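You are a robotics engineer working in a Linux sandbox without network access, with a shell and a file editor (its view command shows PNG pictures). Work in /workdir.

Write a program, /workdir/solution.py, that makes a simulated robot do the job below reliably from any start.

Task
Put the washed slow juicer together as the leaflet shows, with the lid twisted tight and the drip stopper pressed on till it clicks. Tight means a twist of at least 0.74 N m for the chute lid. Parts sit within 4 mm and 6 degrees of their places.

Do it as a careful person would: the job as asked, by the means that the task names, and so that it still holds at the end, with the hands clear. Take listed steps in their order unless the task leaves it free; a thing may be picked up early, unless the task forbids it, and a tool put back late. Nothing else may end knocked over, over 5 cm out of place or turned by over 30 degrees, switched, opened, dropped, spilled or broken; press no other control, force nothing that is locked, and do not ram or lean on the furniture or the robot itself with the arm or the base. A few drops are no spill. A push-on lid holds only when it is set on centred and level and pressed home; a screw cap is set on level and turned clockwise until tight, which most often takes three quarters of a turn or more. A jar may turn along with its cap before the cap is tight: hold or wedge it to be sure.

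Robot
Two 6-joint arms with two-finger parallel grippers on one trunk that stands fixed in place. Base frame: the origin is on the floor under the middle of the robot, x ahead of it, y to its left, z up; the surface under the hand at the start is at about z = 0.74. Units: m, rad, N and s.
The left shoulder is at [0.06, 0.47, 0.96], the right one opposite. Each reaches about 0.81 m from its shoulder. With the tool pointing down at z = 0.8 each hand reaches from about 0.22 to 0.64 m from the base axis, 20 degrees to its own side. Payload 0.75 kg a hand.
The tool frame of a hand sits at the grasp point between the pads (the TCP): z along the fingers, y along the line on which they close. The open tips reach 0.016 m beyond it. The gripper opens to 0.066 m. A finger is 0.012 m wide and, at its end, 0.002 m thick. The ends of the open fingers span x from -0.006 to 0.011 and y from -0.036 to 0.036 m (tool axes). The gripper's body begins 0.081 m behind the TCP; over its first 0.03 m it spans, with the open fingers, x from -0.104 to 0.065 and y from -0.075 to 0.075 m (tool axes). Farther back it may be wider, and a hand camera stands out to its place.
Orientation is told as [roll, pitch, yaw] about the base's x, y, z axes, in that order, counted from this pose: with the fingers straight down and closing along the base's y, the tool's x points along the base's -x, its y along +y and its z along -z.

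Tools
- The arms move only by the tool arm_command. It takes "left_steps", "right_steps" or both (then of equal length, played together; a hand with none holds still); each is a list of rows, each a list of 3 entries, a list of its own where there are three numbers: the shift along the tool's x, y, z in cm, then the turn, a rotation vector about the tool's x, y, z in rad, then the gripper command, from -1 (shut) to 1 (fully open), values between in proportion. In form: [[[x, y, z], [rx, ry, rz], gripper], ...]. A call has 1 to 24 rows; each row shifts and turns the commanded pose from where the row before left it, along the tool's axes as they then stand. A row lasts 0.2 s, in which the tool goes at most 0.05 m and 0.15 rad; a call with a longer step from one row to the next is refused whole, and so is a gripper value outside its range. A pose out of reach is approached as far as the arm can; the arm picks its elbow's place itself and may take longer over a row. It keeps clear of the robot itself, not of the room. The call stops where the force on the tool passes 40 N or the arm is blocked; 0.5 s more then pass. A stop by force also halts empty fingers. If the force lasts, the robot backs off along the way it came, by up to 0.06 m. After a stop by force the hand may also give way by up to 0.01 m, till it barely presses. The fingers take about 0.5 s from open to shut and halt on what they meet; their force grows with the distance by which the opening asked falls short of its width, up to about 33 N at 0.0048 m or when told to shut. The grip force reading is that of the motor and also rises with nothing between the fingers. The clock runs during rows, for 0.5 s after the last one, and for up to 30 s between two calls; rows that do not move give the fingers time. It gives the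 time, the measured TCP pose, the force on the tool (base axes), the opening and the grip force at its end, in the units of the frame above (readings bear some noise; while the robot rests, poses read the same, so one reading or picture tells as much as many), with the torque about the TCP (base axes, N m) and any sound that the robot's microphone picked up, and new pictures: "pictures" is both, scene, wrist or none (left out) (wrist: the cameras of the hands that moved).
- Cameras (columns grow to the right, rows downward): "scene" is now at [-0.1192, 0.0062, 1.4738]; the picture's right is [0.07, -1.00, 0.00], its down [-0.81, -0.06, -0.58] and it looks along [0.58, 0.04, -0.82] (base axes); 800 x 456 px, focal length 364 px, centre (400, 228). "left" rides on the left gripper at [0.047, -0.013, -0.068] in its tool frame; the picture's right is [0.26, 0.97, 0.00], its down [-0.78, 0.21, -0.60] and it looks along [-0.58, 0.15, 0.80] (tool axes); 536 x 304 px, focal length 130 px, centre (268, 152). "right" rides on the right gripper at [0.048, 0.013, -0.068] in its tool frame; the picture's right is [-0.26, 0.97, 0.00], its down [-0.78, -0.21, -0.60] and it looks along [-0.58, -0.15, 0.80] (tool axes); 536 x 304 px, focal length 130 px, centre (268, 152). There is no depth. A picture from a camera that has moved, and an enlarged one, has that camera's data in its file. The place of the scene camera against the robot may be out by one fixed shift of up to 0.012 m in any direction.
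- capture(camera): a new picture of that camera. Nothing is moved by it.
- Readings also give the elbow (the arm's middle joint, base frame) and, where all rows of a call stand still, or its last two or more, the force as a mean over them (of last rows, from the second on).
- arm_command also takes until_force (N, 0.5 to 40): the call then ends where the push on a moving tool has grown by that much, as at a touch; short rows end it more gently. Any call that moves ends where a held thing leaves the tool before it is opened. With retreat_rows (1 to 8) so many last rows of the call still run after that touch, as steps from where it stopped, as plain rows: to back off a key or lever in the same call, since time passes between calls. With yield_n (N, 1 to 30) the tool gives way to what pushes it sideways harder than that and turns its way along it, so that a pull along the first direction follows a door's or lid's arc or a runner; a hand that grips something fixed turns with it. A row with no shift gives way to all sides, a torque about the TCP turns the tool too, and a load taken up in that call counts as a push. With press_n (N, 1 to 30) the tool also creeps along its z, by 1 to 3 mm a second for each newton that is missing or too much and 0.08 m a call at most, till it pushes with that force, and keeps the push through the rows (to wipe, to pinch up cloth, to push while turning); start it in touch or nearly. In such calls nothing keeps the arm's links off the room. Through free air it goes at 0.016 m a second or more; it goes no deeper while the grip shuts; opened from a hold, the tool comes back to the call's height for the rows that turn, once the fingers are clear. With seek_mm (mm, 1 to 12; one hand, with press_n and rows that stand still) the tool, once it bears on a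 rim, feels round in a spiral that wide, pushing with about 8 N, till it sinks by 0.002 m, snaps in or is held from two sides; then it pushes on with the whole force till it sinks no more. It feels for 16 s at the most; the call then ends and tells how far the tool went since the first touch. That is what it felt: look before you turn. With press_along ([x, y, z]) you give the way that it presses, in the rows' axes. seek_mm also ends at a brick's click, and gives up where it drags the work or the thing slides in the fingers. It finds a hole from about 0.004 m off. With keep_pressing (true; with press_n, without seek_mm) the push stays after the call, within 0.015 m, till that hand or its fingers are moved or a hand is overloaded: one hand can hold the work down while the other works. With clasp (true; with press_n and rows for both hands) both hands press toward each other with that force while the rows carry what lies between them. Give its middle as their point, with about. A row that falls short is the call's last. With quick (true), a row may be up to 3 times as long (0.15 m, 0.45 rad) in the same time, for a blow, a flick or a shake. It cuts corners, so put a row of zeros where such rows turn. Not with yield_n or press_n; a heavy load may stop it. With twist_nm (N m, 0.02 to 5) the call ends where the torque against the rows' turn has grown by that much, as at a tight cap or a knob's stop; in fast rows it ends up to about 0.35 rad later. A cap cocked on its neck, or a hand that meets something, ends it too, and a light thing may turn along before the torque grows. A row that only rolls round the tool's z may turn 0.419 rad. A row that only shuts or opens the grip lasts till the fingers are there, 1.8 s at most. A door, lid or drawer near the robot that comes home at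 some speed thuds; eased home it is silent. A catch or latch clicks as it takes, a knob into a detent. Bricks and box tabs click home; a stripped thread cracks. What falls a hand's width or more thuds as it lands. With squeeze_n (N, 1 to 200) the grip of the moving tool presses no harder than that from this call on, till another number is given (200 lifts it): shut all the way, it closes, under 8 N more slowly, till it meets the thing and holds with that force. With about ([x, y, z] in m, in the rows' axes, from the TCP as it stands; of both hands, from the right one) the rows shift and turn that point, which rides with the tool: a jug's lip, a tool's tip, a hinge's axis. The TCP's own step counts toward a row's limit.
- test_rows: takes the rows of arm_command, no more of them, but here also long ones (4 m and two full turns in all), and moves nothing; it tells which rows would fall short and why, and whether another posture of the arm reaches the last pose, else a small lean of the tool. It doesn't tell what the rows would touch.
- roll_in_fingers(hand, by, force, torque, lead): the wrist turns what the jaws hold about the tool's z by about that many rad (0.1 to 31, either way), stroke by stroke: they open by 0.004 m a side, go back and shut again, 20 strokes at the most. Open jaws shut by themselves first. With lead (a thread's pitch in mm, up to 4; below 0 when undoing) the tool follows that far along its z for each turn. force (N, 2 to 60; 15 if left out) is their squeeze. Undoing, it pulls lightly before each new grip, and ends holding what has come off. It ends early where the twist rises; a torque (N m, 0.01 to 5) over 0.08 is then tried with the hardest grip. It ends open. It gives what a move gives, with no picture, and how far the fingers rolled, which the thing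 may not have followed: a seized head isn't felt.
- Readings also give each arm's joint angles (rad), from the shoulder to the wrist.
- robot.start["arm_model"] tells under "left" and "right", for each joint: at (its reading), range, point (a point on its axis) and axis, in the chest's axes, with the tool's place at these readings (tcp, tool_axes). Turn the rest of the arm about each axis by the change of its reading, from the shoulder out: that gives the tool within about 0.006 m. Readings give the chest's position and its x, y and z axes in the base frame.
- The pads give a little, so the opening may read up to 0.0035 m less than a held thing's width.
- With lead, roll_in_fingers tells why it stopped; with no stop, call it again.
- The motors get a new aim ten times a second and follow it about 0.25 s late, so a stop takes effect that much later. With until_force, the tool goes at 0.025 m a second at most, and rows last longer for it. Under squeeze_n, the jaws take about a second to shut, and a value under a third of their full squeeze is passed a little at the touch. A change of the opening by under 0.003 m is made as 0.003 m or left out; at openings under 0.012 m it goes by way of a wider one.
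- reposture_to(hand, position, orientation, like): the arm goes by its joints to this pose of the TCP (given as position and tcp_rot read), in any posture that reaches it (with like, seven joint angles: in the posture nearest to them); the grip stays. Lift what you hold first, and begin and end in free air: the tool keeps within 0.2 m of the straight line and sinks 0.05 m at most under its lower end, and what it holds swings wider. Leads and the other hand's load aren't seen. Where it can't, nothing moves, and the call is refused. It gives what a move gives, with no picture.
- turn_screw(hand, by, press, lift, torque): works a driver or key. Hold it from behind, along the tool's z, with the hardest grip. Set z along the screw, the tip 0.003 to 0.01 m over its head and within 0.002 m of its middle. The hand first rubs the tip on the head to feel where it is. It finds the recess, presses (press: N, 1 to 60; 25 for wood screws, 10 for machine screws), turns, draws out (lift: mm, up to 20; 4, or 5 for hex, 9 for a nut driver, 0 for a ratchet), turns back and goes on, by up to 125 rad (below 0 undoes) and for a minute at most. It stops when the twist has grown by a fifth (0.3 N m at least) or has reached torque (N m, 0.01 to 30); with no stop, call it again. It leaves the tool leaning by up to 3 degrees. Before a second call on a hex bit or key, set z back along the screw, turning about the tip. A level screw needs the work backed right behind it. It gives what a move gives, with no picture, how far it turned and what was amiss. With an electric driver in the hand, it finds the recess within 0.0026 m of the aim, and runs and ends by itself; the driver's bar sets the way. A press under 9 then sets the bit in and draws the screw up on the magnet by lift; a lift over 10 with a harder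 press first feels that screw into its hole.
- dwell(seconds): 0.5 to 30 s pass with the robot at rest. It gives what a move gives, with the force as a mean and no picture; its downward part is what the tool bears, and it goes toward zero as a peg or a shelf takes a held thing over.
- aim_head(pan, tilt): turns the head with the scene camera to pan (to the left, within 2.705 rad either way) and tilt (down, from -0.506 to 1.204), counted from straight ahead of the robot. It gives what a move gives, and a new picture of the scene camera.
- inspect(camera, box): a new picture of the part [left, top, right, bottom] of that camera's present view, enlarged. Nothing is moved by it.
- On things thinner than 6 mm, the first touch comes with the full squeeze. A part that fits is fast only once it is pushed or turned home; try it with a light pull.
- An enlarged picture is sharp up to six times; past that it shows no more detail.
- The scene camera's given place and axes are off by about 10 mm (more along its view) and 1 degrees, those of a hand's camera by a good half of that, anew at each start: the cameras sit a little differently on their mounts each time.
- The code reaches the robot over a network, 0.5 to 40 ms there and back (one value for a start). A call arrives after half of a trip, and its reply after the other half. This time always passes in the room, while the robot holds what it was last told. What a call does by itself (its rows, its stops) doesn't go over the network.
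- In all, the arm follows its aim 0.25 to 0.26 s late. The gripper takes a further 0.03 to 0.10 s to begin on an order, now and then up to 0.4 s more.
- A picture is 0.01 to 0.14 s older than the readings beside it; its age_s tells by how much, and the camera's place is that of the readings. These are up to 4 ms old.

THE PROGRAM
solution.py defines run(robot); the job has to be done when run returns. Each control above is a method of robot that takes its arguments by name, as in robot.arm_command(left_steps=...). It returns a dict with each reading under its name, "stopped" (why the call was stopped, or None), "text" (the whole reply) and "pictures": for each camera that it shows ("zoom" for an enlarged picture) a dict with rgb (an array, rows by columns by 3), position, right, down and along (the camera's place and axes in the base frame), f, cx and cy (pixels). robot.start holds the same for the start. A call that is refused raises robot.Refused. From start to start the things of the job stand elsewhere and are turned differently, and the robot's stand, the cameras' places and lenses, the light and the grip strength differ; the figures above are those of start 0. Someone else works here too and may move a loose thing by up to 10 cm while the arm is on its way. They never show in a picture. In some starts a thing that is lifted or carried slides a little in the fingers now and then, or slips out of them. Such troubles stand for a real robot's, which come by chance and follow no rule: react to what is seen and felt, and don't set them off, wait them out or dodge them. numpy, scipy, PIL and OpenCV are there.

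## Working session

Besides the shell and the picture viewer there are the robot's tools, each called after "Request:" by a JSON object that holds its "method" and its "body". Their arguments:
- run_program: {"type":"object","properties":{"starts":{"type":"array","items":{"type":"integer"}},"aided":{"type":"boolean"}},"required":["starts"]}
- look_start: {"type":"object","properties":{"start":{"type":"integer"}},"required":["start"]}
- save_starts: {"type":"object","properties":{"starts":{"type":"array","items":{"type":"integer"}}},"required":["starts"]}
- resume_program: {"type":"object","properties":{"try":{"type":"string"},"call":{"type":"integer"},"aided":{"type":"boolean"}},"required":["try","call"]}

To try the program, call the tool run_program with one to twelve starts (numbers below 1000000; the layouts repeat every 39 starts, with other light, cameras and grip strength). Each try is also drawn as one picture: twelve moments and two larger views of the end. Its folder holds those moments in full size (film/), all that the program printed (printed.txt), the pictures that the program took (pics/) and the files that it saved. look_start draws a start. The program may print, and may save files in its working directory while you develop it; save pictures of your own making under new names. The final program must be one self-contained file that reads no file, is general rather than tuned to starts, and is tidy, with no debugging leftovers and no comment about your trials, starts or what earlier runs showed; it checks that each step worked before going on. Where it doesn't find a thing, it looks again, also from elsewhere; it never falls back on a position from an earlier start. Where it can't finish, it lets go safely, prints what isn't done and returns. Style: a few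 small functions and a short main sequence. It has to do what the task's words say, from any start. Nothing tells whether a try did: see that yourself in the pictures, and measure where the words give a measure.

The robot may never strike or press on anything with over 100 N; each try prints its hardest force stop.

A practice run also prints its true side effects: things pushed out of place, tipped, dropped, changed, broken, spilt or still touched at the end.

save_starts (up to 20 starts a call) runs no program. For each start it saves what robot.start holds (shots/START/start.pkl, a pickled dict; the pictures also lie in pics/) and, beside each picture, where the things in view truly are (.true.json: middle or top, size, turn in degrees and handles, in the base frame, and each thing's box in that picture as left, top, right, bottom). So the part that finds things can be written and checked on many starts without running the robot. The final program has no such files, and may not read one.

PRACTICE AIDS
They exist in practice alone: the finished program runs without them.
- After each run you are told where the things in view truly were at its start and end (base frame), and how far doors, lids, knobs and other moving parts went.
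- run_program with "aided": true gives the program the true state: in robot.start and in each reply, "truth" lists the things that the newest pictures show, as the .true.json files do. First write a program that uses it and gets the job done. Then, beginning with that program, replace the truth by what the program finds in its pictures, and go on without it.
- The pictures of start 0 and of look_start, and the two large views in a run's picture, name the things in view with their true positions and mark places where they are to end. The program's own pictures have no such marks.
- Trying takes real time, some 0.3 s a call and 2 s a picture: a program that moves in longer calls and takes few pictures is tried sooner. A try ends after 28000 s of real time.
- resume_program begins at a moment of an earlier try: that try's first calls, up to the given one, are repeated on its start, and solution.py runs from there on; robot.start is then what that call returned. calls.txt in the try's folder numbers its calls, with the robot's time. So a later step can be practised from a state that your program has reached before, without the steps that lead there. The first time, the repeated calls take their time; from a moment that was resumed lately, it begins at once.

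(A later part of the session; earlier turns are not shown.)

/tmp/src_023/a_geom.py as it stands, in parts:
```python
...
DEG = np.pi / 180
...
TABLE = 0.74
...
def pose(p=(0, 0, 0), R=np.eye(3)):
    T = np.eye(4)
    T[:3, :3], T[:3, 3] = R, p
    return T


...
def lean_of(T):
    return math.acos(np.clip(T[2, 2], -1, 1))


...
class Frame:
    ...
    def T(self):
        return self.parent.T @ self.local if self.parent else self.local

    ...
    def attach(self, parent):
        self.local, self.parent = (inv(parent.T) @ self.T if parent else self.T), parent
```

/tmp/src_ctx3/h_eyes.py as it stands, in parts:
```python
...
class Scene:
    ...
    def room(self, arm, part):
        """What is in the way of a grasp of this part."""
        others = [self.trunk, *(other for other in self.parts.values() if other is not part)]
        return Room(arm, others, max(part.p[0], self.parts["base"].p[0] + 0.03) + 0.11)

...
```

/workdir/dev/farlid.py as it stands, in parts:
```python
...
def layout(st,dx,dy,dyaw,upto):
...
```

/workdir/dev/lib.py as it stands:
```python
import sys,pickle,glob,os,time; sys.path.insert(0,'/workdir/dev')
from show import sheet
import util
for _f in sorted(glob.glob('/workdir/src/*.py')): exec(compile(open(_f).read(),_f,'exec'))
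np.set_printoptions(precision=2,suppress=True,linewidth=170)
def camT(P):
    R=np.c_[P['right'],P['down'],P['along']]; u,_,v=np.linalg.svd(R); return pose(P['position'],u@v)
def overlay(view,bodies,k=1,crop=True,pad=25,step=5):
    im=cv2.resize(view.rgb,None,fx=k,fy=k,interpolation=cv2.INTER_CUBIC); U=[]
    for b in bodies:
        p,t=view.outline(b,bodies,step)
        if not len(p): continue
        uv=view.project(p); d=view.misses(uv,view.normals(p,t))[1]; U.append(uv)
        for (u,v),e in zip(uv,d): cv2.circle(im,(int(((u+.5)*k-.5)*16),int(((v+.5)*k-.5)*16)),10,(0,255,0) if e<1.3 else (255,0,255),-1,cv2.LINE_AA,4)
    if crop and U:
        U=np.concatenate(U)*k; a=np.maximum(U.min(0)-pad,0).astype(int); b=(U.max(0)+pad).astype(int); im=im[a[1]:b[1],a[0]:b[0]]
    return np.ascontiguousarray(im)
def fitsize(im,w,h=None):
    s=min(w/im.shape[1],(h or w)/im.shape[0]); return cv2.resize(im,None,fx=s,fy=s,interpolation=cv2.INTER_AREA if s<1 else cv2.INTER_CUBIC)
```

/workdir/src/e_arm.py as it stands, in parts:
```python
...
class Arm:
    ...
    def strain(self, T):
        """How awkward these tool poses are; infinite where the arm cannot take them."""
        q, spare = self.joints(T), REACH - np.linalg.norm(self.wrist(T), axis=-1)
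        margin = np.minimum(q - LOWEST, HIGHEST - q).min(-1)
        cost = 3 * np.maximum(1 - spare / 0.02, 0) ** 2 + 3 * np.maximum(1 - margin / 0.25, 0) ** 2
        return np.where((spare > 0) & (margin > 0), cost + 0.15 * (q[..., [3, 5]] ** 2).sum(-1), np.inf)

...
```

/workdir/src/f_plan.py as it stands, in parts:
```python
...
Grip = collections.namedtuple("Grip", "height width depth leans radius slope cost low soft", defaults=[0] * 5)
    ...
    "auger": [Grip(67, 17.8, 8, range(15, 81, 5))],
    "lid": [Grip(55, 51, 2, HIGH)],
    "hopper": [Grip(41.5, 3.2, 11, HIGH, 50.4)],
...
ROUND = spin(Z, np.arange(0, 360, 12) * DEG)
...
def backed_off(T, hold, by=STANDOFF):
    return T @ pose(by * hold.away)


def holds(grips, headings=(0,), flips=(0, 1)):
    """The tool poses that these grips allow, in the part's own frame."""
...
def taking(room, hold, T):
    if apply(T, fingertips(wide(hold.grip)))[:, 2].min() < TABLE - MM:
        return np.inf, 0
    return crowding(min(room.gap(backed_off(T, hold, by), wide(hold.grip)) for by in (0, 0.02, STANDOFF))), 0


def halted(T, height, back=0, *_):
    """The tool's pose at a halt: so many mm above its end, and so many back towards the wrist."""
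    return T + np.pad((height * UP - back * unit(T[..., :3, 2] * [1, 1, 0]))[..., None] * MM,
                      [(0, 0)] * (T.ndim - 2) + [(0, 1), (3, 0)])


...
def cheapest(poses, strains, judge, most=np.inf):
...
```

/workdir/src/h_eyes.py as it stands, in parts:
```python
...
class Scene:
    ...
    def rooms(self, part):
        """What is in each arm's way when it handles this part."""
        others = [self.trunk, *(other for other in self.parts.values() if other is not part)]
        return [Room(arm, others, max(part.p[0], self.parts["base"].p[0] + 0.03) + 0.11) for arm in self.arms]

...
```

```bash
cd /workdir/dev && cat > farlid2.py <<'E'
from farlid import *
scene=layout(17,0,0,0,'lid'); 
for name,grips in (('lid',[Grip(55,51,2,range(40,91,5)),Grip(64,51,2,range(40,91,5)),Grip(64,51,10,range(40,91,5))]),('auger',[Grip(67,17.8,8,range(40,91,5))])):
  part=scene.parts[name]; part.attach(None)
  for grip in grips:
    print(name,grip[:3])
    for hold in holds([grip]):
        best=[0,0]
        for r in np.arange(.66,.82,.005):
            part.local=pose((.06+r*np.cos(.35),-.47+r*np.sin(.35),TABLE)); 
            if r==.66: room=scene.rooms(part)[1]; room.edge=2
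            takes=part.T@ROUND@hold.pose; s=room.arm.strain(np.array([takes,halted(takes,40),backed_off(takes,hold)])).max(0)
            if np.isfinite(s.min()):
                best[0]=r
                if np.isfinite(cheapest(takes,s,lambda T:taking(room,hold,T))[0]): best[1]=r
        print('  %.0f f%d %.3f %.3f'%(180-lean_of(hold.pose)/DEG,hold.pose[2,0]>0,*best),end=';')
    print()
E
OMP_NUM_THREADS=1 python3 farlid2.py
```

```text
lid (55, 51, 2)
  40 f0 0.715 0.715;  40 f1 0.720 0.720;  45 f0 0.725 0.725;  45 f1 0.725 0.725;  50 f0 0.730 0.730;  50 f1 0.735 0.735;  55 f0 0.730 0.730;  55 f1 0.735 0.735;  60 f0 0.735 0.735;  60 f1 0.735 0.000;  65 f0 0.735 0.735;  65 f1 0.735 0.000;  70 f0 0.735 0.735;  70 f1 0.735 0.000;  75 f0 0.735 0.735;  75 f1 0.730 0.000;  80 f0 0.725 0.000;  80 f1 0.720 0.000;  85 f0 0.705 0.000;  85 f1 0.705 0.000;  90 f0 0.685 0.000;  90 f1 0.690 0.000;
lid (64, 51, 2)
  40 f0 0.720 0.720;  40 f1 0.720 0.720;  45 f0 0.730 0.730;  45 f1 0.730 0.730;  50 f0 0.735 0.735;  50 f1 0.735 0.735;  55 f0 0.735 0.735;  55 f1 0.735 0.735;  60 f0 0.740 0.740;  60 f1 0.740 0.740;  65 f0 0.740 0.740;  65 f1 0.740 0.000;  70 f0 0.740 0.740;  70 f1 0.735 0.000;  75 f0 0.740 0.740;  75 f1 0.740 0.000;  80 f0 0.730 0.730;  80 f1 0.730 0.000;  85 f0 0.715 0.715;  85 f1 0.715 0.000;  90 f0 0.695 0.000;  90 f1 0.700 0.000;
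lid (64, 51, 10)
  40 f0 0.725 0.725;  40 f1 0.725 0.725;  45 f0 0.735 0.735;  45 f1 0.735 0.735;  50 f0 0.745 0.745;  50 f1 0.745 0.745;  55 f0 0.745 0.745;  55 f1 0.745 0.745;  60 f0 0.745 0.745;  60 f1 0.750 0.750;  65 f0 0.750 0.750;  65 f1 0.750 0.000;  70 f0 0.745 0.745;  70 f1 0.745 0.000;  75 f0 0.750 0.750;  75 f1 0.750 0.000;  80 f0 0.740 0.740;  80 f1 0.740 0.000;  85 f0 0.720 0.720;  85 f1 0.725 0.000;  90 f0 0.705 0.000;  90 f1 0.705 0.000;
auger (67, 17.8, 8)
  40 f0 0.725 0.725;  40 f1 0.725 0.725;  45 f0 0.735 0.735;  45 f1 0.735 0.735;  50 f0 0.745 0.745;  50 f1 0.745 0.745;  55 f0 0.740 0.740;  55 f1 0.745 0.745;  60 f0 0.745 0.745;  60 f1 0.745 0.745;  65 f0 0.745 0.745;  65 f1 0.745 0.745;  70 f0 0.745 0.745;  70 f1 0.745 0.000;  75 f0 0.750 0.750;  75 f1 0.750 0.000;  80 f0 0.740 0.740;  80 f1 0.740 0.000;  85 f0 0.720 0.720;  85 f1 0.725 0.000;  90 f0 0.705 0.000;  90 f1 0.710 0.000;
```

```bash
cd /workdir && sed -i 's/"lid": \[Grip(55, 51, 2, HIGH)\],/"lid": [Grip(55, 51, 2, HIGH), Grip(64, 51, 10, range(50, 76, 5), cost=6)],/' src/f_plan.py && grep -n '"lid": \[Grip' src/f_plan.py && cd dev && OMP_NUM_THREADS=1 python3 farlid.py && cd .. && export OMP_NUM_THREADS=1 OPENBLAS_NUM_THREADS=1 && python3 dev/build.py main_log && timeout 500 python3 dev/fake.py 17,.035,0,0 && cp -r src /tmp/src_025
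```

```text
20:    "lid": [Grip(55, 51, 2, HIGH), Grip(64, 51, 10, range(50, 76, 5), cost=6)],
{'base': array([ 0.52, -0.04]), 'hopper': array([ 0.43, -0.54]), 'pusher': array([ 0.31, -0.45]), 'lid': array([ 0.76, -0.23])}
[] right lean 50 flip 0 cost 10.6 drop 0 right lean 50 flip 0 cost 11.1 drop 0
['hopper'] right lean 50 flip 0 cost 10.6 drop 0 right lean 50 flip 0 cost 11.1 drop 0
['pusher'] right lean 50 flip 0 cost 10.6 drop 0 right lean 50 flip 0 cost 11.1 drop 0
['hopper', 'pusher'] right lean 50 flip 0 cost 10.6 drop 0 right lean 50 flip 0 cost 11.1 drop 0
{'base': array([0.58, 0.1 ]), 'hopper': array([ 0.53, -0.36]), 'pusher': array([0.41, 0.06]), 'lid': array([ 0.73, -0.11])}
[] None None
['hopper'] None None
['pusher'] None None
['hopper', 'pusher'] None None
The juicer is put together.
17,.035,0,0 time 372 calls 486 [] none [] worst (11.3, 'cage')
```

Request:
{"method": "run_program", "body": {"starts": [50,89,78,81,84,86,88,90,93,95], "aided": true}}

```text
start 50: the program ran to its end; ended at 988 s after 780 calls; force stops 0; side effects: none; picture: runs/025_start50/film.png
truly, at the start (base frame, m): juicer motor base middle [0.503, -0.003, 0.831], turned -89.0 degrees; juice beaker middle [0.4, -0.237, 0.782], turned 94.0 degrees; pulp pot middle [0.313, -0.315, 0.782], turned -65.0 degrees; froth sieve middle [0.283, -0.063, 0.753], turned -66.0 degrees; juicer drum middle [0.481, 0.234, 0.78], turned 95.0 degrees; shaft seal middle [0.205, 0.231, 0.745], turned 170.0 degrees; wiper cage middle [0.442, 0.435, 0.773], turned 29.0 degrees; strainer basket middle [0.298, 0.175, 0.774], turned 6.0 degrees; juicer auger middle [0.663, -0.417, 0.778], turned -177.0 degrees; fruit hopper middle [0.396, -0.517, 0.763], turned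 -178.0 degrees; fruit pusher middle [0.279, -0.425, 0.786], turned 86.0 degrees; drip stopper middle [0.208, 0.144, 0.749], turned -129.0 degrees; chute lid middle [0.573, -0.248, 0.777], turned 102.0 degrees
truly, at the end (base frame, m): juicer motor base middle [0.503, -0.003, 0.831], turned -89.0 degrees; juice beaker middle [0.439, 0.065, 0.794], turned 147.0 degrees; pulp pot middle [0.441, -0.073, 0.794], turned -35.0 degrees; froth sieve middle [0.439, 0.064, 0.836], turned -60.0 degrees; juicer drum middle [0.518, -0.004, 0.9], turned -90.0 degrees; shaft seal middle [0.528, -0.003, 0.871], turned -53.0 degrees; wiper cage middle [0.528, -0.003, 0.899], turned -147.0 degrees; strainer basket middle [0.527, -0.005, 0.9], turned 102.0 degrees; juicer auger middle [0.528, -0.002, 0.914], turned -114.0 degrees; fruit hopper middle [0.527, -0.001, 1.014], turned -8.0 degrees; fruit pusher middle [0.528, -0.001, 1.002], turned -149.0 degrees; drip stopper middle [0.453, 0.057, 0.895], turned 8.0 degrees; chute lid middle [0.528, -0.002, 0.965], turned 64.0 degrees
The juicer is put together.

start 89: the program ran to its end; ended at 973 s after 747 calls; force stops 0; side effects: none; picture: runs/025_start89/film.png
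truly, at the start (base frame, m): juicer motor base middle [0.503, -0.003, 0.831], turned -89.0 degrees; juice beaker middle [0.4, -0.237, 0.782], turned 94.0 degrees; pulp pot middle [0.313, -0.315, 0.782], turned -65.0 degrees; froth sieve middle [0.283, -0.063, 0.753], turned -66.0 degrees; juicer drum middle [0.481, 0.234, 0.78], turned 95.0 degrees; shaft seal middle [0.205, 0.231, 0.745], turned 170.0 degrees; wiper cage middle [0.442, 0.435, 0.773], turned 29.0 degrees; strainer basket middle [0.297, 0.175, 0.774], turned 6.0 degrees; juicer auger middle [0.663, -0.416, 0.778], turned -177.0 degrees; fruit hopper middle [0.396, -0.516, 0.763], turned -178.0 degrees; fruit pusher middle [0.279, -0.424, 0.786], turned 86.0 degrees; drip stopper middle [0.208, 0.144, 0.749], turned -129.0 degrees; chute lid middle [0.573, -0.247, 0.777], turned 103.0 degrees
truly, at the end (base frame, m): juicer motor base middle [0.503, -0.003, 0.831], turned -89.0 degrees; juice beaker middle [0.44, 0.065, 0.794], turned 147.0 degrees; pulp pot middle [0.44, -0.074, 0.794], turned -24.0 degrees; froth sieve middle [0.439, 0.064, 0.836], turned -48.0 degrees; juicer drum middle [0.516, -0.005, 0.9], turned -88.0 degrees; shaft seal middle [0.526, -0.003, 0.871], turned -91.0 degrees; wiper cage middle [0.526, -0.004, 0.899], turned -143.0 degrees; strainer basket middle [0.525, -0.003, 0.9], turned -37.0 degrees; juicer auger middle [0.527, -0.003, 0.914], turned -134.0 degrees; fruit hopper middle [0.527, -0.002, 1.014], turned -7.0 degrees; fruit pusher middle [0.528, -0.002, 1.002], turned -148.0 degrees; drip stopper middle [0.45, 0.054, 0.895], turned 12.0 degrees; chute lid middle [0.526, -0.003, 0.965], turned 52.0 degrees
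The juicer is put together.

start 78: the program ran to its end; ended at 772 s after 650 calls; force stops 0; side effects: none; picture: runs/025_start78/film.png
truly, at the start (base frame, m): juicer motor base middle [0.466, 0.007, 0.831], turned -78.0 degrees; juice beaker middle [0.324, -0.361, 0.782], turned -112.0 degrees; pulp pot middle [0.418, -0.272, 0.782], turned -81.0 degrees; froth sieve middle [0.295, -0.214, 0.753], turned 96.0 degrees; juicer drum middle [0.489, 0.238, 0.78], turned -90.0 degrees; shaft seal middle [0.268, 0.168, 0.745], turned -39.0 degrees; wiper cage middle [0.455, 0.417, 0.773], turned -9.0 degrees; strainer basket middle [0.315, 0.44, 0.774], turned -11.0 degrees; juicer auger middle [0.591, -0.358, 0.778], turned 65.0 degrees; fruit hopper middle [0.454, -0.445, 0.763], turned -109.0 degrees; fruit pusher middle [0.286, 0.017, 0.786], turned 72.0 degrees; drip stopper middle [0.232, 0.099, 0.749], turned -14.0 degrees; chute lid middle [0.579, -0.225, 0.777], turned -93.0 degrees
truly, at the end (base frame, m): juicer motor base middle [0.466, 0.007, 0.831], turned -78.0 degrees; juice beaker middle [0.39, 0.061, 0.794], turned -173.0 degrees; pulp pot middle [0.418, -0.076, 0.794], turned -61.0 degrees; froth sieve middle [0.392, 0.062, 0.836], turned 42.0 degrees; juicer drum middle [0.48, 0.009, 0.9], turned -80.0 degrees; shaft seal middle [0.49, 0.012, 0.871], turned 88.0 degrees; wiper cage middle [0.49, 0.013, 0.899], turned -109.0 degrees; strainer basket middle [0.49, 0.013, 0.9], turned 47.0 degrees; juicer auger middle [0.489, 0.011, 0.914], turned 129.0 degrees; fruit hopper middle [0.49, 0.013, 1.014], turned -159.0 degrees; fruit pusher middle [0.491, 0.013, 1.002], turned 17.0 degrees; drip stopper middle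 [0.406, 0.058, 0.895], turned 164.0 degrees; chute lid middle [0.49, 0.013, 0.966], turned -177.0 degrees
The juicer is put together.

start 81: the program ran to its end; ended at 683 s after 519 calls; force stops 0; side effects: none; picture: runs/025_start81/film.png
truly, at the start (base frame, m): juicer motor base middle [0.467, 0.038, 0.831], turned -94.0 degrees; juice beaker middle [0.657, -0.285, 0.782], turned -21.0 degrees; pulp pot middle [0.358, -0.167, 0.782], turned 154.0 degrees; froth sieve middle [0.269, -0.011, 0.753], turned 176.0 degrees; juicer drum middle [0.457, 0.302, 0.78], turned -88.0 degrees; shaft seal middle [0.293, 0.335, 0.745], turned 17.0 degrees; wiper cage middle [0.454, 0.467, 0.773], turned -78.0 degrees; strainer basket middle [0.281, 0.492, 0.774], turned 142.0 degrees; juicer auger middle [0.495, -0.305, 0.778], turned -90.0 degrees; fruit hopper middle [0.377, -0.332, 0.763], turned 17.0 degrees; fruit pusher middle [0.246, -0.325, 0.786], turned -42.0 degrees; drip stopper middle [0.226, 0.318, 0.749], turned -163.0 degrees; chute lid middle [0.49, -0.16, 0.777], turned -90.0 degrees
truly, at the end (base frame, m): juicer motor base middle [0.467, 0.038, 0.831], turned -94.0 degrees; juice beaker middle [0.409, 0.111, 0.794], turned 12.0 degrees; pulp pot middle [0.4, -0.026, 0.795], turned 155.0 degrees; froth sieve middle [0.41, 0.11, 0.836], turned -170.0 degrees; juicer drum middle [0.301, -0.202, 0.78], turned -26.0 degrees; shaft seal middle [0.304, -0.192, 0.751], turned -149.0 degrees; wiper cage middle [0.305, -0.192, 0.779], turned -8.0 degrees; strainer basket middle [0.304, -0.193, 0.78], turned 82.0 degrees; juicer auger middle [0.495, -0.305, 0.778], turned -90.0 degrees; fruit hopper middle [0.377, -0.332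, 0.763], turned 17.0 degrees; fruit pusher middle [0.246, -0.325, 0.786], turned -42.0 degrees; drip stopper middle [0.218, -0.234, 0.775], turned 30.0 degrees; chute lid middle [0.49, -0.16, 0.777], turned -90.0 degrees
Stopped: the basket is not seen in the fingers; the fingers missed the basket; the basket is not where it was. Not done: basket, auger, lid, hopper, pusher.

start 84: the program ran to its end; ended at 734 s after 614 calls; force stops 0; side effects: none; picture: runs/025_start84/film.png
truly, at the start (base frame, m): juicer motor base middle [0.493, -0.04, 0.831], turned -90.0 degrees; juice beaker middle [0.301, -0.123, 0.782], turned -64.0 degrees; pulp pot middle [0.557, -0.406, 0.782], turned -178.0 degrees; froth sieve middle [0.278, -0.256, 0.753], turned -156.0 degrees; juicer drum middle [0.483, 0.169, 0.78], turned -92.0 degrees; shaft seal middle [0.317, 0.15, 0.745], turned -6.0 degrees; wiper cage middle [0.495, 0.414, 0.773], turned -1.0 degrees; strainer basket middle [0.267, 0.322, 0.774], turned -172.0 degrees; juicer auger middle [0.528, -0.502, 0.778], turned 100.0 degrees; fruit hopper middle [0.293, -0.434, 0.763], turned -87.0 degrees; fruit pusher middle [0.375, -0.303, 0.786], turned -16.0 degrees; drip stopper middle [0.263, 0.134, 0.749], turned -25.0 degrees; chute lid middle [0.511, -0.25, 0.777], turned -92.0 degrees; lid middle [0.835, -0.315, 0.847], turned -95.0 degrees
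truly, at the end (base frame, m): juicer motor base middle [0.493, -0.04, 0.831], turned -90.0 degrees; juice beaker middle [0.429, 0.029, 0.794], turned -42.0 degrees; pulp pot middle [0.431, -0.111, 0.794], turned -173.0 degrees; froth sieve middle [0.431, 0.028, 0.836], turned -102.0 degrees; juicer drum middle [0.508, -0.041, 0.9], turned -91.0 degrees; shaft seal middle [0.518, -0.04, 0.871], turned -91.0 degrees; wiper cage middle [0.518, -0.039, 0.899], turned 43.0 degrees; strainer basket middle [0.518, -0.038, 0.9], turned -56.0 degrees; juicer auger middle [0.518, -0.04, 0.914], turned 105.0 degrees; fruit hopper middle [0.519, -0.038, 1.014], turned 81.0 degrees; fruit pusher middle [0.519, -0.039, 1.002], turned -82.0 degrees; drip stopper middle [0.444, 0.021, 0.895], turned 40.0 degrees; chute lid middle [0.518, -0.039, 0.965], turned -129.0 degrees
The juicer is put together.

start 86: the program ran to its end; ended at 694 s after 565 calls; force stops 0; side effects: none; picture: runs/025_start86/film.png
truly, at the start (base frame, m): juicer motor base middle [0.494, 0.023, 0.831], turned -90.0 degrees; juice beaker middle [0.49, -0.186, 0.782], turned -123.0 degrees; pulp pot middle [0.402, -0.146, 0.782], turned 176.0 degrees; froth sieve middle [0.299, -0.047, 0.753], turned -86.0 degrees; juicer drum middle [0.429, 0.285, 0.78], turned -92.0 degrees; shaft seal middle [0.296, 0.297, 0.745], turned -135.0 degrees; wiper cage middle [0.512, 0.5, 0.773], turned -89.0 degrees; strainer basket middle [0.366, 0.459, 0.774], turned 131.0 degrees; juicer auger middle [0.236, -0.32, 0.778], turned -23.0 degrees; fruit hopper middle [0.396, -0.321, 0.763], turned -85.0 degrees; fruit pusher middle [0.216, -0.222, 0.786], turned 104.0 degrees; drip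 stopper middle [0.259, 0.121, 0.749], turned -50.0 degrees; chute lid middle [0.652, -0.202, 0.777], turned 151.0 degrees
truly, at the end (base frame, m): juicer motor base middle [0.494, 0.023, 0.831], turned -90.0 degrees; juice beaker middle [0.432, 0.092, 0.794], turned 146.0 degrees; pulp pot middle [0.431, -0.047, 0.794], turned -179.0 degrees; froth sieve middle [0.431, 0.09, 0.836], turned -58.0 degrees; juicer drum middle [0.509, 0.022, 0.9], turned -90.0 degrees; shaft seal middle [0.518, 0.022, 0.871], turned 23.0 degrees; wiper cage middle [0.52, 0.023, 0.899], turned -85.0 degrees; strainer basket middle [0.519, 0.024, 0.9], turned 27.0 degrees; fruit hopper middle [0.519, 0.023, 1.014], turned 47.0 degrees; fruit pusher middle [0.519, 0.023, 1.002], turned -1.0 degrees; drip stopper middle [0.445, 0.083, 0.895], turned 28.0 degrees; chute lid middle [0.519, 0.023, 0.965], turned 101.0 degrees
The juicer is put together.

start 88: the program ran to its end; ended at 811 s after 692 calls; force stops 0; side effects: none; picture: runs/025_start88/film.png
truly, at the start (base frame, m): juicer motor base middle [0.521, 0.011, 0.831], turned -99.0 degrees; juice beaker middle [0.417, -0.175, 0.782], turned 54.0 degrees; pulp pot middle [0.296, -0.112, 0.782], turned 136.0 degrees; froth sieve middle [0.265, -0.325, 0.753], turned -7.0 degrees; juicer drum middle [0.523, 0.262, 0.78], turned -90.0 degrees; shaft seal middle [0.267, 0.169, 0.745], turned -42.0 degrees; wiper cage middle [0.528, 0.496, 0.773], turned 17.0 degrees; strainer basket middle [0.342, 0.353, 0.774], turned 40.0 degrees; juicer auger middle [0.642, -0.406, 0.778], turned 38.0 degrees; fruit hopper middle [0.389, -0.329, 0.763], turned 71.0 degrees; fruit pusher middle [0.501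, -0.329, 0.786], turned 86.0 degrees; drip stopper middle [0.362, 0.194, 0.749], turned -20.0 degrees; chute lid middle [0.668, -0.244, 0.777], turned -120.0 degrees
truly, at the end (base frame, m): juicer motor base middle [0.521, 0.011, 0.831], turned -99.0 degrees; juice beaker middle [0.47, 0.089, 0.794], turned -68.0 degrees; pulp pot middle [0.448, -0.048, 0.794], turned 121.0 degrees; froth sieve middle [0.469, 0.09, 0.836], turned 122.0 degrees; juicer drum middle [0.536, 0.008, 0.9], turned -100.0 degrees; shaft seal middle [0.545, 0.008, 0.871], turned 170.0 degrees; wiper cage middle [0.546, 0.008, 0.899], turned 37.0 degrees; strainer basket middle [0.546, 0.008, 0.9], turned -72.0 degrees; fruit hopper middle [0.546, 0.008, 1.014], turned -166.0 degrees; fruit pusher middle [0.546, 0.007, 1.002], turned 12.0 degrees; drip stopper middle [0.483, 0.08, 0.895], turned -34.0 degrees; chute lid middle [0.546, 0.008, 0.965], turned 145.0 degrees
The juicer is put together.

start 90: the program ran to its end; ended at 755 s after 613 calls; force stops 0; side effects: none; picture: runs/025_start90/film.png
truly, at the start (base frame, m): juicer motor base middle [0.464, -0.049, 0.831], turned -90.0 degrees; juice beaker middle [0.261, -0.141, 0.782], turned -118.0 degrees; pulp pot middle [0.331, -0.267, 0.782], turned -156.0 degrees; froth sieve middle [0.238, -0.27, 0.753], turned 166.0 degrees; juicer drum middle [0.485, 0.182, 0.78], turned -92.0 degrees; shaft seal middle [0.289, 0.137, 0.745], turned -178.0 degrees; wiper cage middle [0.544, 0.399, 0.773], turned -35.0 degrees; strainer basket middle [0.302, 0.378, 0.774], turned -143.0 degrees; juicer auger middle [0.517, -0.438, 0.778], turned -99.0 degrees; fruit hopper middle [0.276, -0.443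, 0.763], turned 164.0 degrees; fruit pusher middle [0.439, -0.325, 0.786], turned -137.0 degrees; drip stopper middle [0.251, 0.016, 0.749], turned 118.0 degrees; chute lid middle [0.679, -0.261, 0.777], turned -148.0 degrees
truly, at the end (base frame, m): juicer motor base middle [0.464, -0.049, 0.831], turned -90.0 degrees; juice beaker middle [0.401, 0.022, 0.794], turned -88.0 degrees; pulp pot middle [0.402, -0.118, 0.794], turned -150.0 degrees; froth sieve middle [0.401, 0.022, 0.836], turned 52.0 degrees; juicer drum middle [0.478, -0.05, 0.9], turned -91.0 degrees; shaft seal middle [0.488, -0.048, 0.871], turned -173.0 degrees; strainer basket middle [0.488, -0.05, 0.9], turned -52.0 degrees; juicer auger middle [0.488, -0.048, 0.914], turned -66.0 degrees; fruit hopper middle [0.488, -0.048, 1.014], turned 94.0 degrees; fruit pusher middle [0.489, -0.049, 1.002], turned -154.0 degrees; drip stopper middle [0.414, 0.012, 0.895], turned -127.0 degrees; chute lid middle [0.488, -0.048, 0.965], turned 140.0 degrees
The juicer is put together.

start 93: the program ran to its end; ended at 750 s after 598 calls; force stops 0; side effects: none; picture: runs/025_start93/film.png
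truly, at the start (base frame, m): juicer motor base middle [0.413, 0.002, 0.831], turned -93.0 degrees; juice beaker middle [0.342, -0.164, 0.782], turned -90.0 degrees; pulp pot middle [0.359, -0.258, 0.782], turned 88.0 degrees; froth sieve middle [0.239, -0.141, 0.753], turned -80.0 degrees; juicer drum middle [0.43, 0.253, 0.78], turned -127.0 degrees; shaft seal middle [0.242, 0.185, 0.745], turned -59.0 degrees; wiper cage middle [0.518, 0.491, 0.773], turned 71.0 degrees; strainer basket middle [0.359, 0.498, 0.774], turned 168.0 degrees; juicer auger middle [0.672, -0.289, 0.778], turned -87.0 degrees; fruit hopper middle [0.483, -0.481, 0.763], turned 16.0 degrees; fruit pusher middle [0.219, -0.332, 0.786], turned 0.0 degrees; drip stopper middle [0.275, 0.299, 0.749], turned 142.0 degrees; chute lid middle [0.525, -0.242, 0.777], turned 59.0 degrees
truly, at the end (base frame, m): juicer motor base middle [0.413, 0.002, 0.831], turned -93.0 degrees; juice beaker middle [0.354, 0.074, 0.794], turned -171.0 degrees; pulp pot middle [0.347, -0.063, 0.794], turned 103.0 degrees; froth sieve middle [0.353, 0.074, 0.836], turned 116.0 degrees; juicer drum middle [0.427, 0.001, 0.9], turned -93.0 degrees; shaft seal middle [0.437, 0.002, 0.871], turned 51.0 degrees; wiper cage middle [0.438, 0.003, 0.899], turned 48.0 degrees; strainer basket middle [0.437, 0.002, 0.9], turned 51.0 degrees; fruit hopper middle [0.438, 0.003, 1.014], turned 8.0 degrees; fruit pusher middle [0.439, 0.004, 1.002], turned -104.0 degrees; drip stopper middle [0.367, 0.066, 0.895], turned -144.0 degrees; chute lid middle [0.437, 0.002, 0.965], turned -39.0 degrees
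The juicer is put together.

start 95: the program ran to its end; ended at 914 s after 807 calls; force stops 0; side effects: none; picture: runs/025_start95/film.png
truly, at the start (base frame, m): juicer motor base middle [0.455, -0.032, 0.831], turned -96.0 degrees; juice beaker middle [0.403, -0.239, 0.782], turned 137.0 degrees; pulp pot middle [0.404, -0.327, 0.782], turned 95.0 degrees; froth sieve middle [0.301, -0.221, 0.753], turned -119.0 degrees; juicer drum middle [0.548, 0.221, 0.78], turned -74.0 degrees; shaft seal middle [0.292, -0.12, 0.745], turned 164.0 degrees; wiper cage middle [0.611, 0.454, 0.773], turned 17.0 degrees; strainer basket middle [0.418, 0.426, 0.774], turned 113.0 degrees; juicer auger middle [0.567, -0.451, 0.778], turned 29.0 degrees; fruit hopper middle [0.391, -0.54, 0.763], turned 79.0 degrees; fruit pusher middle [0.267, -0.446, 0.786], turned -65.0 degrees; drip stopper middle [0.298, 0.086, 0.749], turned -20.0 degrees; chute lid middle [0.722, -0.226, 0.777], turned 164.0 degrees
truly, at the end (base frame, m): juicer motor base middle [0.455, -0.032, 0.831], turned -96.0 degrees; juice beaker middle [0.402, 0.044, 0.794], turned 137.0 degrees; pulp pot middle [0.386, -0.094, 0.794], turned 103.0 degrees; froth sieve middle [0.403, 0.045, 0.836], turned -81.0 degrees; juicer drum middle [0.47, -0.035, 0.9], turned -97.0 degrees; shaft seal middle [0.48, -0.034, 0.871], turned -178.0 degrees; wiper cage middle [0.48, -0.035, 0.899], turned -78.0 degrees; strainer basket middle [0.48, -0.034, 0.9], turned 147.0 degrees; juicer auger middle [0.48, -0.035, 0.914], turned 74.0 degrees; fruit hopper middle [0.481, -0.035, 1.014], turned -145.0 degrees; fruit pusher middle [0.481, -0.035, 1.002], turned 65.0 degrees; drip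 stopper middle [0.414, 0.033, 0.895], turned -8.0 degrees; chute lid middle [0.48, -0.034, 0.965], turned 95.0 degrees
The juicer is put together.
```

```bash
cd /workdir; grep -c TROUBLE runs/025_start*/log.txt; sed -n '/STATE basket/,$p' runs/025_start81/log.txt | grep -v "per view" | cut -c1-210 | head -110
```

```text
runs/025_start50/log.txt:1
runs/025_start78/log.txt:0
runs/025_start81/log.txt:5
runs/025_start84/log.txt:0
runs/025_start86/log.txt:0
runs/025_start88/log.txt:0
runs/025_start89/log.txt:1
runs/025_start90/log.txt:1
runs/025_start93/log.txt:0
runs/025_start95/log.txt:3
371 428s STATE basket {'arm_command': '162:442s', 'aim_head': '1:3s', 'inspectscene': '133:275s', 'inspectleft': '54:78s', 'inspectright': '21:31s'} cpu 186 mem 243192
371 428s - clear_hands  0.0s
374 428s   fit base:0.71 drum:0.71 | base [-0. -0.  0. -0.  0. -0.] drum [-0.1  0.1 -0.1 -0.   0.   0.1] 0.3s
374 428s       base 460.7 40.7 z0.0 t0.0 y-94 | true 467 38 z0..182 t0 y-94
374 428s       drum 474.1 37.4 z121.2 t0.1 y-93 | true 481 35 z120..200 t0 y-93
374 428s - take_stock basket misfit [ 502.  -125.4    0. ] | true 281 492 z0..68 t0 y142 | base base 460.7 40.7 z0.0 t0.0 y-94 true 467 38 z0..182 t0 y-94 1.2s
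374 428s PLAN basket left lean 22 flip 0 pinch 1 cost 8.9 drop 19 6.5s
374 428s - plan_part  6.6s
375 440s   travel l miss 1
377 440s   fit bask:0.93 f:0.70 f:0.75 | hand [-1.4 -0.1  0.4  0.1 -0.3  0.1] basket [ 0. -0.  0. -0.  0.  0.] 0.3s
377 440s       basket 276.5 495.2 z0.0 t0.0 y0 | true 281 492 z0..68 t0 y142
379 440s   fit bask:0.92 f:0.70 f:0.75 | hand [ 0.1  0.2  0.4 -0.   0.  -0.1] basket [-0.  0.  0. -0.  0.  0.] 0.3s
379 440s       basket 276.5 495.2 z0.0 t0.0 y0 | true 281 492 z0..68 t0 y142
380 444s   glide l x1 miss [ 0.3 -0.8  0.2] 0.2deg F [ 1.3 -0.9  3.4] Mz 0.02 w23.1
381 445s - grasp w2.1 g32.6 0.0s
382 446s   glide l x1 miss [-0.6 -0.9 -1.5] 0.9deg F [-0.9  0.8 -5.8] Mz 0.0 w2.1
384 446s   fit bask:0.93 f:0.35 f:0.50 | hand [-1.  -0.3 -0.3  0.  -0.2  0.1] basket [-0.3 -0.7 -0.3 -0.4 -0.   0. ] 0.3s
384 446s       basket 277.9 496.2 z41.4 t0.8 y0 | true 283 493 z40..110 t1 y141
384 446s - pick_up  2.7s
385 452s   travel l miss 10
387 452s   fit pot:0.82 cage:0.58 base:0.74 bask:0.92 lid:0.78 drum:0.71 seal:0.77 siev:0.92 stop:1.00 f:0.33 | hand [-0.  -1.1  0.7  0.2 -0.2  0.2] basket [ 1.8  3.2 -0.7  2.7 -1.5 -0. ] 1.0s
387 452s       basket 480.9 34.5 z198.0 t1.4 y-130 | true 487 32 z196..267 t2 y11
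388 455s   glide l x1 miss [ 1.1 -0.2 -1.1] 0.4deg F [-10.2  12.1  -5.5] Mz -0.06 w2.1
390 455s   fit pot:0.80 cage:0.68 base:0.71 bask:0.93 lid:0.74 drum:0.72 seal:0.89 siev:0.92 stop:0.97 f:0.37 | hand [-0.1 -0.2 -0.6  0.   0.1 -0.2] basket [ 0.1  0.2 -0.   0.1 -0.1  0. ] 1.1s
390 455s       basket 484.3 38.8 z215.2 t0.4 y-129 | true 491 36 z214..283 t1 y12
390 455s - line_up basket (88, 0, 3) misfit [ 1.1 89.8  0.4] 3.5s
391 458s   glide l x1 miss [-0.   0.6  2.5] 0.5deg F [ 1.6 -3.5  3. ] Mz 0.07 w2.1
393 458s   fit pot:0.85 cage:0.60 base:0.72 bask:0.83 lid:0.70 drum:0.72 siev:0.90 seal:0.80 stop:0.97 f:0.35 | hand [0.  0.3 0.2 0.  0.  0. ] basket [ 0.1  0.  -0.1 -0.  -0.   0. ] 1.2s
393 458s       basket 485.6 38.3 z167.5 t0.5 y-129 | true 492 36 z167..236 t0 y11
393 458s - line_up basket (45, 0, 1.8) misfit [ 0.3 42.1  0.5] 2.0s
394 462s   glide l x1 miss [-1.1 -0.   4.6] 0.4deg F [ 11.1 -11.7   1.3] Mz -0.11 w2.1
398 464s   trim l x4 miss [0.1 0.2 3.1] 0.2deg F [ 1.7 -1.8 -2.8] Mz -0.05 w1.8
399 466s   glide l x1 miss [ 1.5 -0.9  1.9] 0.4deg F [-3.6  2.6 -3.6] Mz 0.02 w1.8
403 468s   trim l x4 miss [ 1.  -0.   1.4] 0.2deg F [-4.9  4.6 -2.8] Mz -0.01 w1.8
405 468s   fit pot:0.89 cage:0.50 base:0.72 bask:0.78 lid:0.78 drum:0.74 siev:0.94 stop:0.97 f:0.82 | hand [ 0.  -0.1 -0.   0.  -0.1  0.1] basket [ 1.5  3.1 -0.9  2.7 -1.4  0. ] 1.1s
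405 468s       basket 485.0 37.1 z142.0 t3.0 y-129 | true 491 35 z139..213 t3 y12
407 473s   glide l x1 miss [ 0.7  2.2 -0. ] 0.4deg F [-10.   11.   -4.8] Mz -0.1 w11.9
409 473s   fit pot:0.89 cage:0.55 base:0.73 bask:0.88 lid:0.81 drum:0.76 seal:0.75 beak:0.05 siev:0.92 stop:1.00 f:0.51 | hand [-0.1 -0.4 -0.1 -0.  -0.  -0. ] basket [ 2.7  4.4 11.3  1.2 -0.2 -0. ] 1.0s
409 473s       basket 489.0 36.0 z136.7 t1.2 y-93 | true 495 34 z135..206 t1 y13
409 473s - set_down  9.6s
410 479s   travel l miss 4
410 479s - clear_hands  0.2s
413 479s   fit base:0.73 drum:0.76 | base [ 0. -0. -0. -0.  0. -0.] drum [ 0.1 -0.1 -0.1 -0.2 -0.  -0. ] 0.3s
413 479s       base 460.7 40.7 z0.0 t0.0 y-94 | true 467 38 z0..182 t0 y-94
413 479s       drum 474.1 37.4 z121.1 t0.1 y-93 | true 481 35 z120..200 t0 y-93
413 479s - take_stock basket misfit [ 5.2 11.4  1.2] | true 495 34 z135..206 t1 y13 | base base 460.7 40.7 z0.0 t0.0 y-94 true 467 38 z0..182 t0 y-94 1.2s
413 479s PLAN basket right lean 40 flip 0 pinch 1 cost 14.4 drop 21 10.4s
413 479s - plan_part  10.4s
414 495s   travel r miss 9
416 495s   fit cage:0.54 base:0.75 bask:0.89 drum:0.78 seal:0.30 stop:0.98 f:0.88 | hand [-0.5 -0.2  0.7 -0.   0.1 -0. ] basket [ 0.1  0.3 -0.2  0.1 -0.  -0. ] 0.9s
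416 495s       basket 489.2 35.9 z136.6 t1.3 y-93 | true 495 34 z135..206 t1 y13
418 495s   fit cage:0.56 base:0.72 bask:0.89 drum:0.78 seal:0.30 stop:0.95 f:0.88 | hand [-0.5 -0.   0.1  0.  -0.2  0. ] basket [-0.   0.1 -0.1 -0.   0.  -0. ] 1.2s
418 495s       basket 489.2 35.9 z136.5 t1.3 y-93 | true 495 34 z135..206 t1 y13
419 500s   glide r x1 miss [0.9 1.4 1.9] 0.2deg F [0.8 1.3 3.5] Mz -0.01 w23.1
421 502s   trim r x2 miss [0.7 1.  1.4] 0.1deg F [-6.3 -6.2 -1.3] Mz 0.0 w23.1
422 507s - grasp w8.4 g32.8 0.0s
423 509s   glide r x1 miss [ 6.8 -3.1 18.6] 2.3deg F [-2.5 -0.8 -9.1] Mz -0.12 w8.0
425 509s   fit cage:0.24 base:0.69 bask:0.41 drum:0.25 stop:0.50 pot:0.10 seal:0.20 f:0.13 | hand [-2.8  0.9 -1.2 -0.  -0.5  0.2] basket [-2.3  0.8 -0.5 -6.4  6.8 -0. ] 1.0s
425 509s       basket 485.9 38.1 z160.7 t8.9 y-93 | true 485 37 z156..246 t10 y16
425 509s   fit cage:0.26 base:0.61 bask:0.60 drum:0.22 stop:0.51 pot:0.10 seal:0.20 f:0.03 | hand [-4.5  2.9 -5.1 -0.6 -0.7  1.1] basket [-3.5 -0.7 -1.3 -5.5  7.7  0. ] 1.0s
425 509s       basket 481.7 39.8 z165.2 t10.1 y-93 | true 485 37 z156..246 t10 y16
425 509s TROUBLE in pick_up Trouble the basket is not seen in the fingers
428 513s   fit cage:0.25 base:0.73 bask:0.22 drum:0.24 stop:0.24 pot:0.10 f:0.73 | hand [ 0.8  0.7 -1.5 -0.2  0.3 -0.2] basket [ 0.3  0.2  0.9  0.   0.1 -0. ] 1.1s
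428 513s       basket 477.8 37.4 z161.5 t1.6 y-92 | true 484 38 z158..247 t10 y16
428 513s   fit cage:0.28 base:0.71 bask:0.55 drum:0.24 stop:0.22 pot:0.10 seal:0.20 f:0.41 | hand [-2.   2.7 -6.5  0.1  0.  -0.2] basket [-8.6  3.1 -0.8 -5.9  9.2  0. ] 1.1s
428 513s       basket 482.9 41.0 z165.1 t10.0 y-93 | true 484 38 z158..247 t10 y16
429 517s   glide r x1 miss [1.  0.3 2.5] 0.9deg F [-15.1 -13.6  -8.9] Mz 0.02 w7.7
430 522s   travel r miss 7
432 522s   fit pot:0.50 bask:0.26 lid:0.99 f:0.89 f:0.92 | hand [-0.8  0.9  0.3 -0.3 -0.1  0.4] basket [-0.6 -0.9  1.3 -4.3  2.4  0. ] 0.4s
432 522s       basket 304.2 -155.9 z36.4 t4.2 y-22 | true 309 -161 z34..121 t11 y88
432 522s   fit pot:0.04 bask:0.58 lid:0.99 f:0.89 f:0.84 | hand [-10.4   5.9  -3.1  -0.5  -1.2   0.5] basket [ 2.1 -5.  -1.6 -6.1  9.2  0. ] 0.5s
432 522s       basket 302.4 -158.6 z42.9 t11.3 y-22 | true 309 -161 z34..121 t11 y88
433 526s   glide r x1 miss [ -3.6  -4.7 -18.6] 2.0deg F [-4.2 -5.7 22.1] Mz 0.01 w8.0
436 529s   glide r x1 miss [-0.5  0.7 -0.5] 0.3deg F [ 1.3  1.  -5.1] Mz 0.0 w11.9
436 529s - put_aside  5.2s
437 534s   travel r miss 2
437 534s - clear_hands  5.4s
440 534s   fit base:0.82 drum:0.14 | base [ 0.   0.1  0.  -0.   0.   0. ] drum [-0.2 -0.2 -0.   0.1 -0.1  0.1] 0.3s
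440 534s       base 460.7 40.6 z0.0 t0.0 y-94 | true 467 38 z0..182 t0 y-94
440 534s       drum 473.9 37.7 z121.1 t0.2 y-93 | true 307 -173 z0..80 t0 y-18
440 534s - take_stock basket misfit [ 264.3 -108.4    2.1] | true 310 -162 z4..82 t4 y90 | base base 460.7 40.6 z0.0 t0.0 y-94 true 467 38 z0..182 t0 y-94 1.2s
440 534s PLAN basket left lean 28 flip 0 pinch 1 cost 9.2 drop 20 8.0s
440 534s - plan_part  8.1s
442 550s   travel l miss 6
444 550s   fit pot:0.92 bask:0.80 lid:0.83 | hand [ 0.3  0.2  0.4 -0.1  0.1  0.1] basket [ 1.5 -3.2 -7.2  1.8 -2.1 -0. ] 0.4s
444 550s       basket 302.7 -158.7 z9.6 t4.2 y-22 | true 310 -162 z4..82 t4 y90
446 550s   fit pot:0.69 bask:0.80 lid:0.79 | hand [ 1.2  0.5  1.2 -0.1  0.3  0.1] basket [-0.4  0.   0.6  0.   0.  -0. ] 0.4s
446 550s       basket 302.3 -158.6 z10.2 t4.2 y-22 | true 310 -162 z4..82 t4 y90
447 553s   glide l x1 miss [-2.3 -0.7  2.7] 0.7deg F [-1.8  3.9  2.6] Mz -0.05 w22.7
449 553s   fit pot:0.86 bask:0.77 lid:0.74 | hand [-0.8 -0.3 -0.9  0.2 -0.2  0. ] basket [ 0.7 -0.  -1.1  0.  -0.  -0. ] 0.3s
449 553s       basket 303.0 -158.8 z9.2 t4.2 y-22 | true 310 -162 z4..82 t4 y90
450 555s   glide l x1 miss [ -5.1   3.  -12.9] 1.0deg F [ 0.2 -1.5 11.2] Mz 0.01 w23.1
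454 559s   trim l x4 miss [ -6.2   3.9 -12.9] 1.6deg F [ 1.1 -3.1 10.8] Mz 0.07 w23.1
455 560s TROUBLE in grasp Trouble the fingers missed the basket
457 562s   glide l x1 miss [-1.5 -0.7  9.3] 1.0deg F [ 1.3 -2.  -4.8] Mz 0.04 w10.9
459 569s   travel l miss 3
459 569s - clear_hands  0.3s
462 569s   fit base:0.83 drum:0.14 | base [ 0. -0.  0. -0.  0. -0.] drum [ 0.  -0.1 -0.   0.  -0.1 -0.2] 0.3s
462 569s       base 460.7 40.6 z0.0 t0.0 y-94 | true 467 38 z0..182 t0 y-94
462 569s       drum 473.8 37.8 z121.1 t0.3 y-93 | true 304 -183 z0..80 t0 y-21
462 569s - take_stock basket misfit [ 266.4 -116.1    4.2] | true 305 -175 z6..74 t0 y87 | base base 460.7 40.6 z0.0 t0.0 y-94 true 467 38 z0..182 t0 y-94 1.2s
462 569s PLAN basket left lean 28 flip 0 pinch 1 cost 9.2 drop 19 7.1s
462 569s - plan_part  7.2s
464 585s   travel l miss 6
466 585s   fit pot:0.85 bask:0.35 lid:0.88 | hand [-0.   0.4  1.2 -0.1  0.   0.1] basket [-0.1 -7.5  4.2  0.9  1.5 -0. ] 0.4s
466 585s       basket 300.4 -166.8 z12.8 t4.8 y-22 | true 305 -175 z6..74 t0 y87
466 585s   fit pot:0.90 bask:0.28 lid:0.86 | hand [ 0.4 -0.8  0.  -0.1  0.1  0.1] basket [ 0.  -0.6 -1.6  6.1 -0.8  0. ] 0.4s
466 585s       basket 301.1 -162.4 z7.5 t10.3 y-22 | true 305 -175 z6..74 t0 y87
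466 585s   fit pot:0.88 bask:0.40 lid:0.87 | hand [ 0.1 -2.  -0.8 -0.3  0.1 -0.3] basket [ -2.5 -17.6   1.8   0.9   1.8   0. ] 0.4s
466 585s       basket 294.7 -175.1 z9.7 t4.7 y-22 | true 305 -175 z6..74 t0 y87
```

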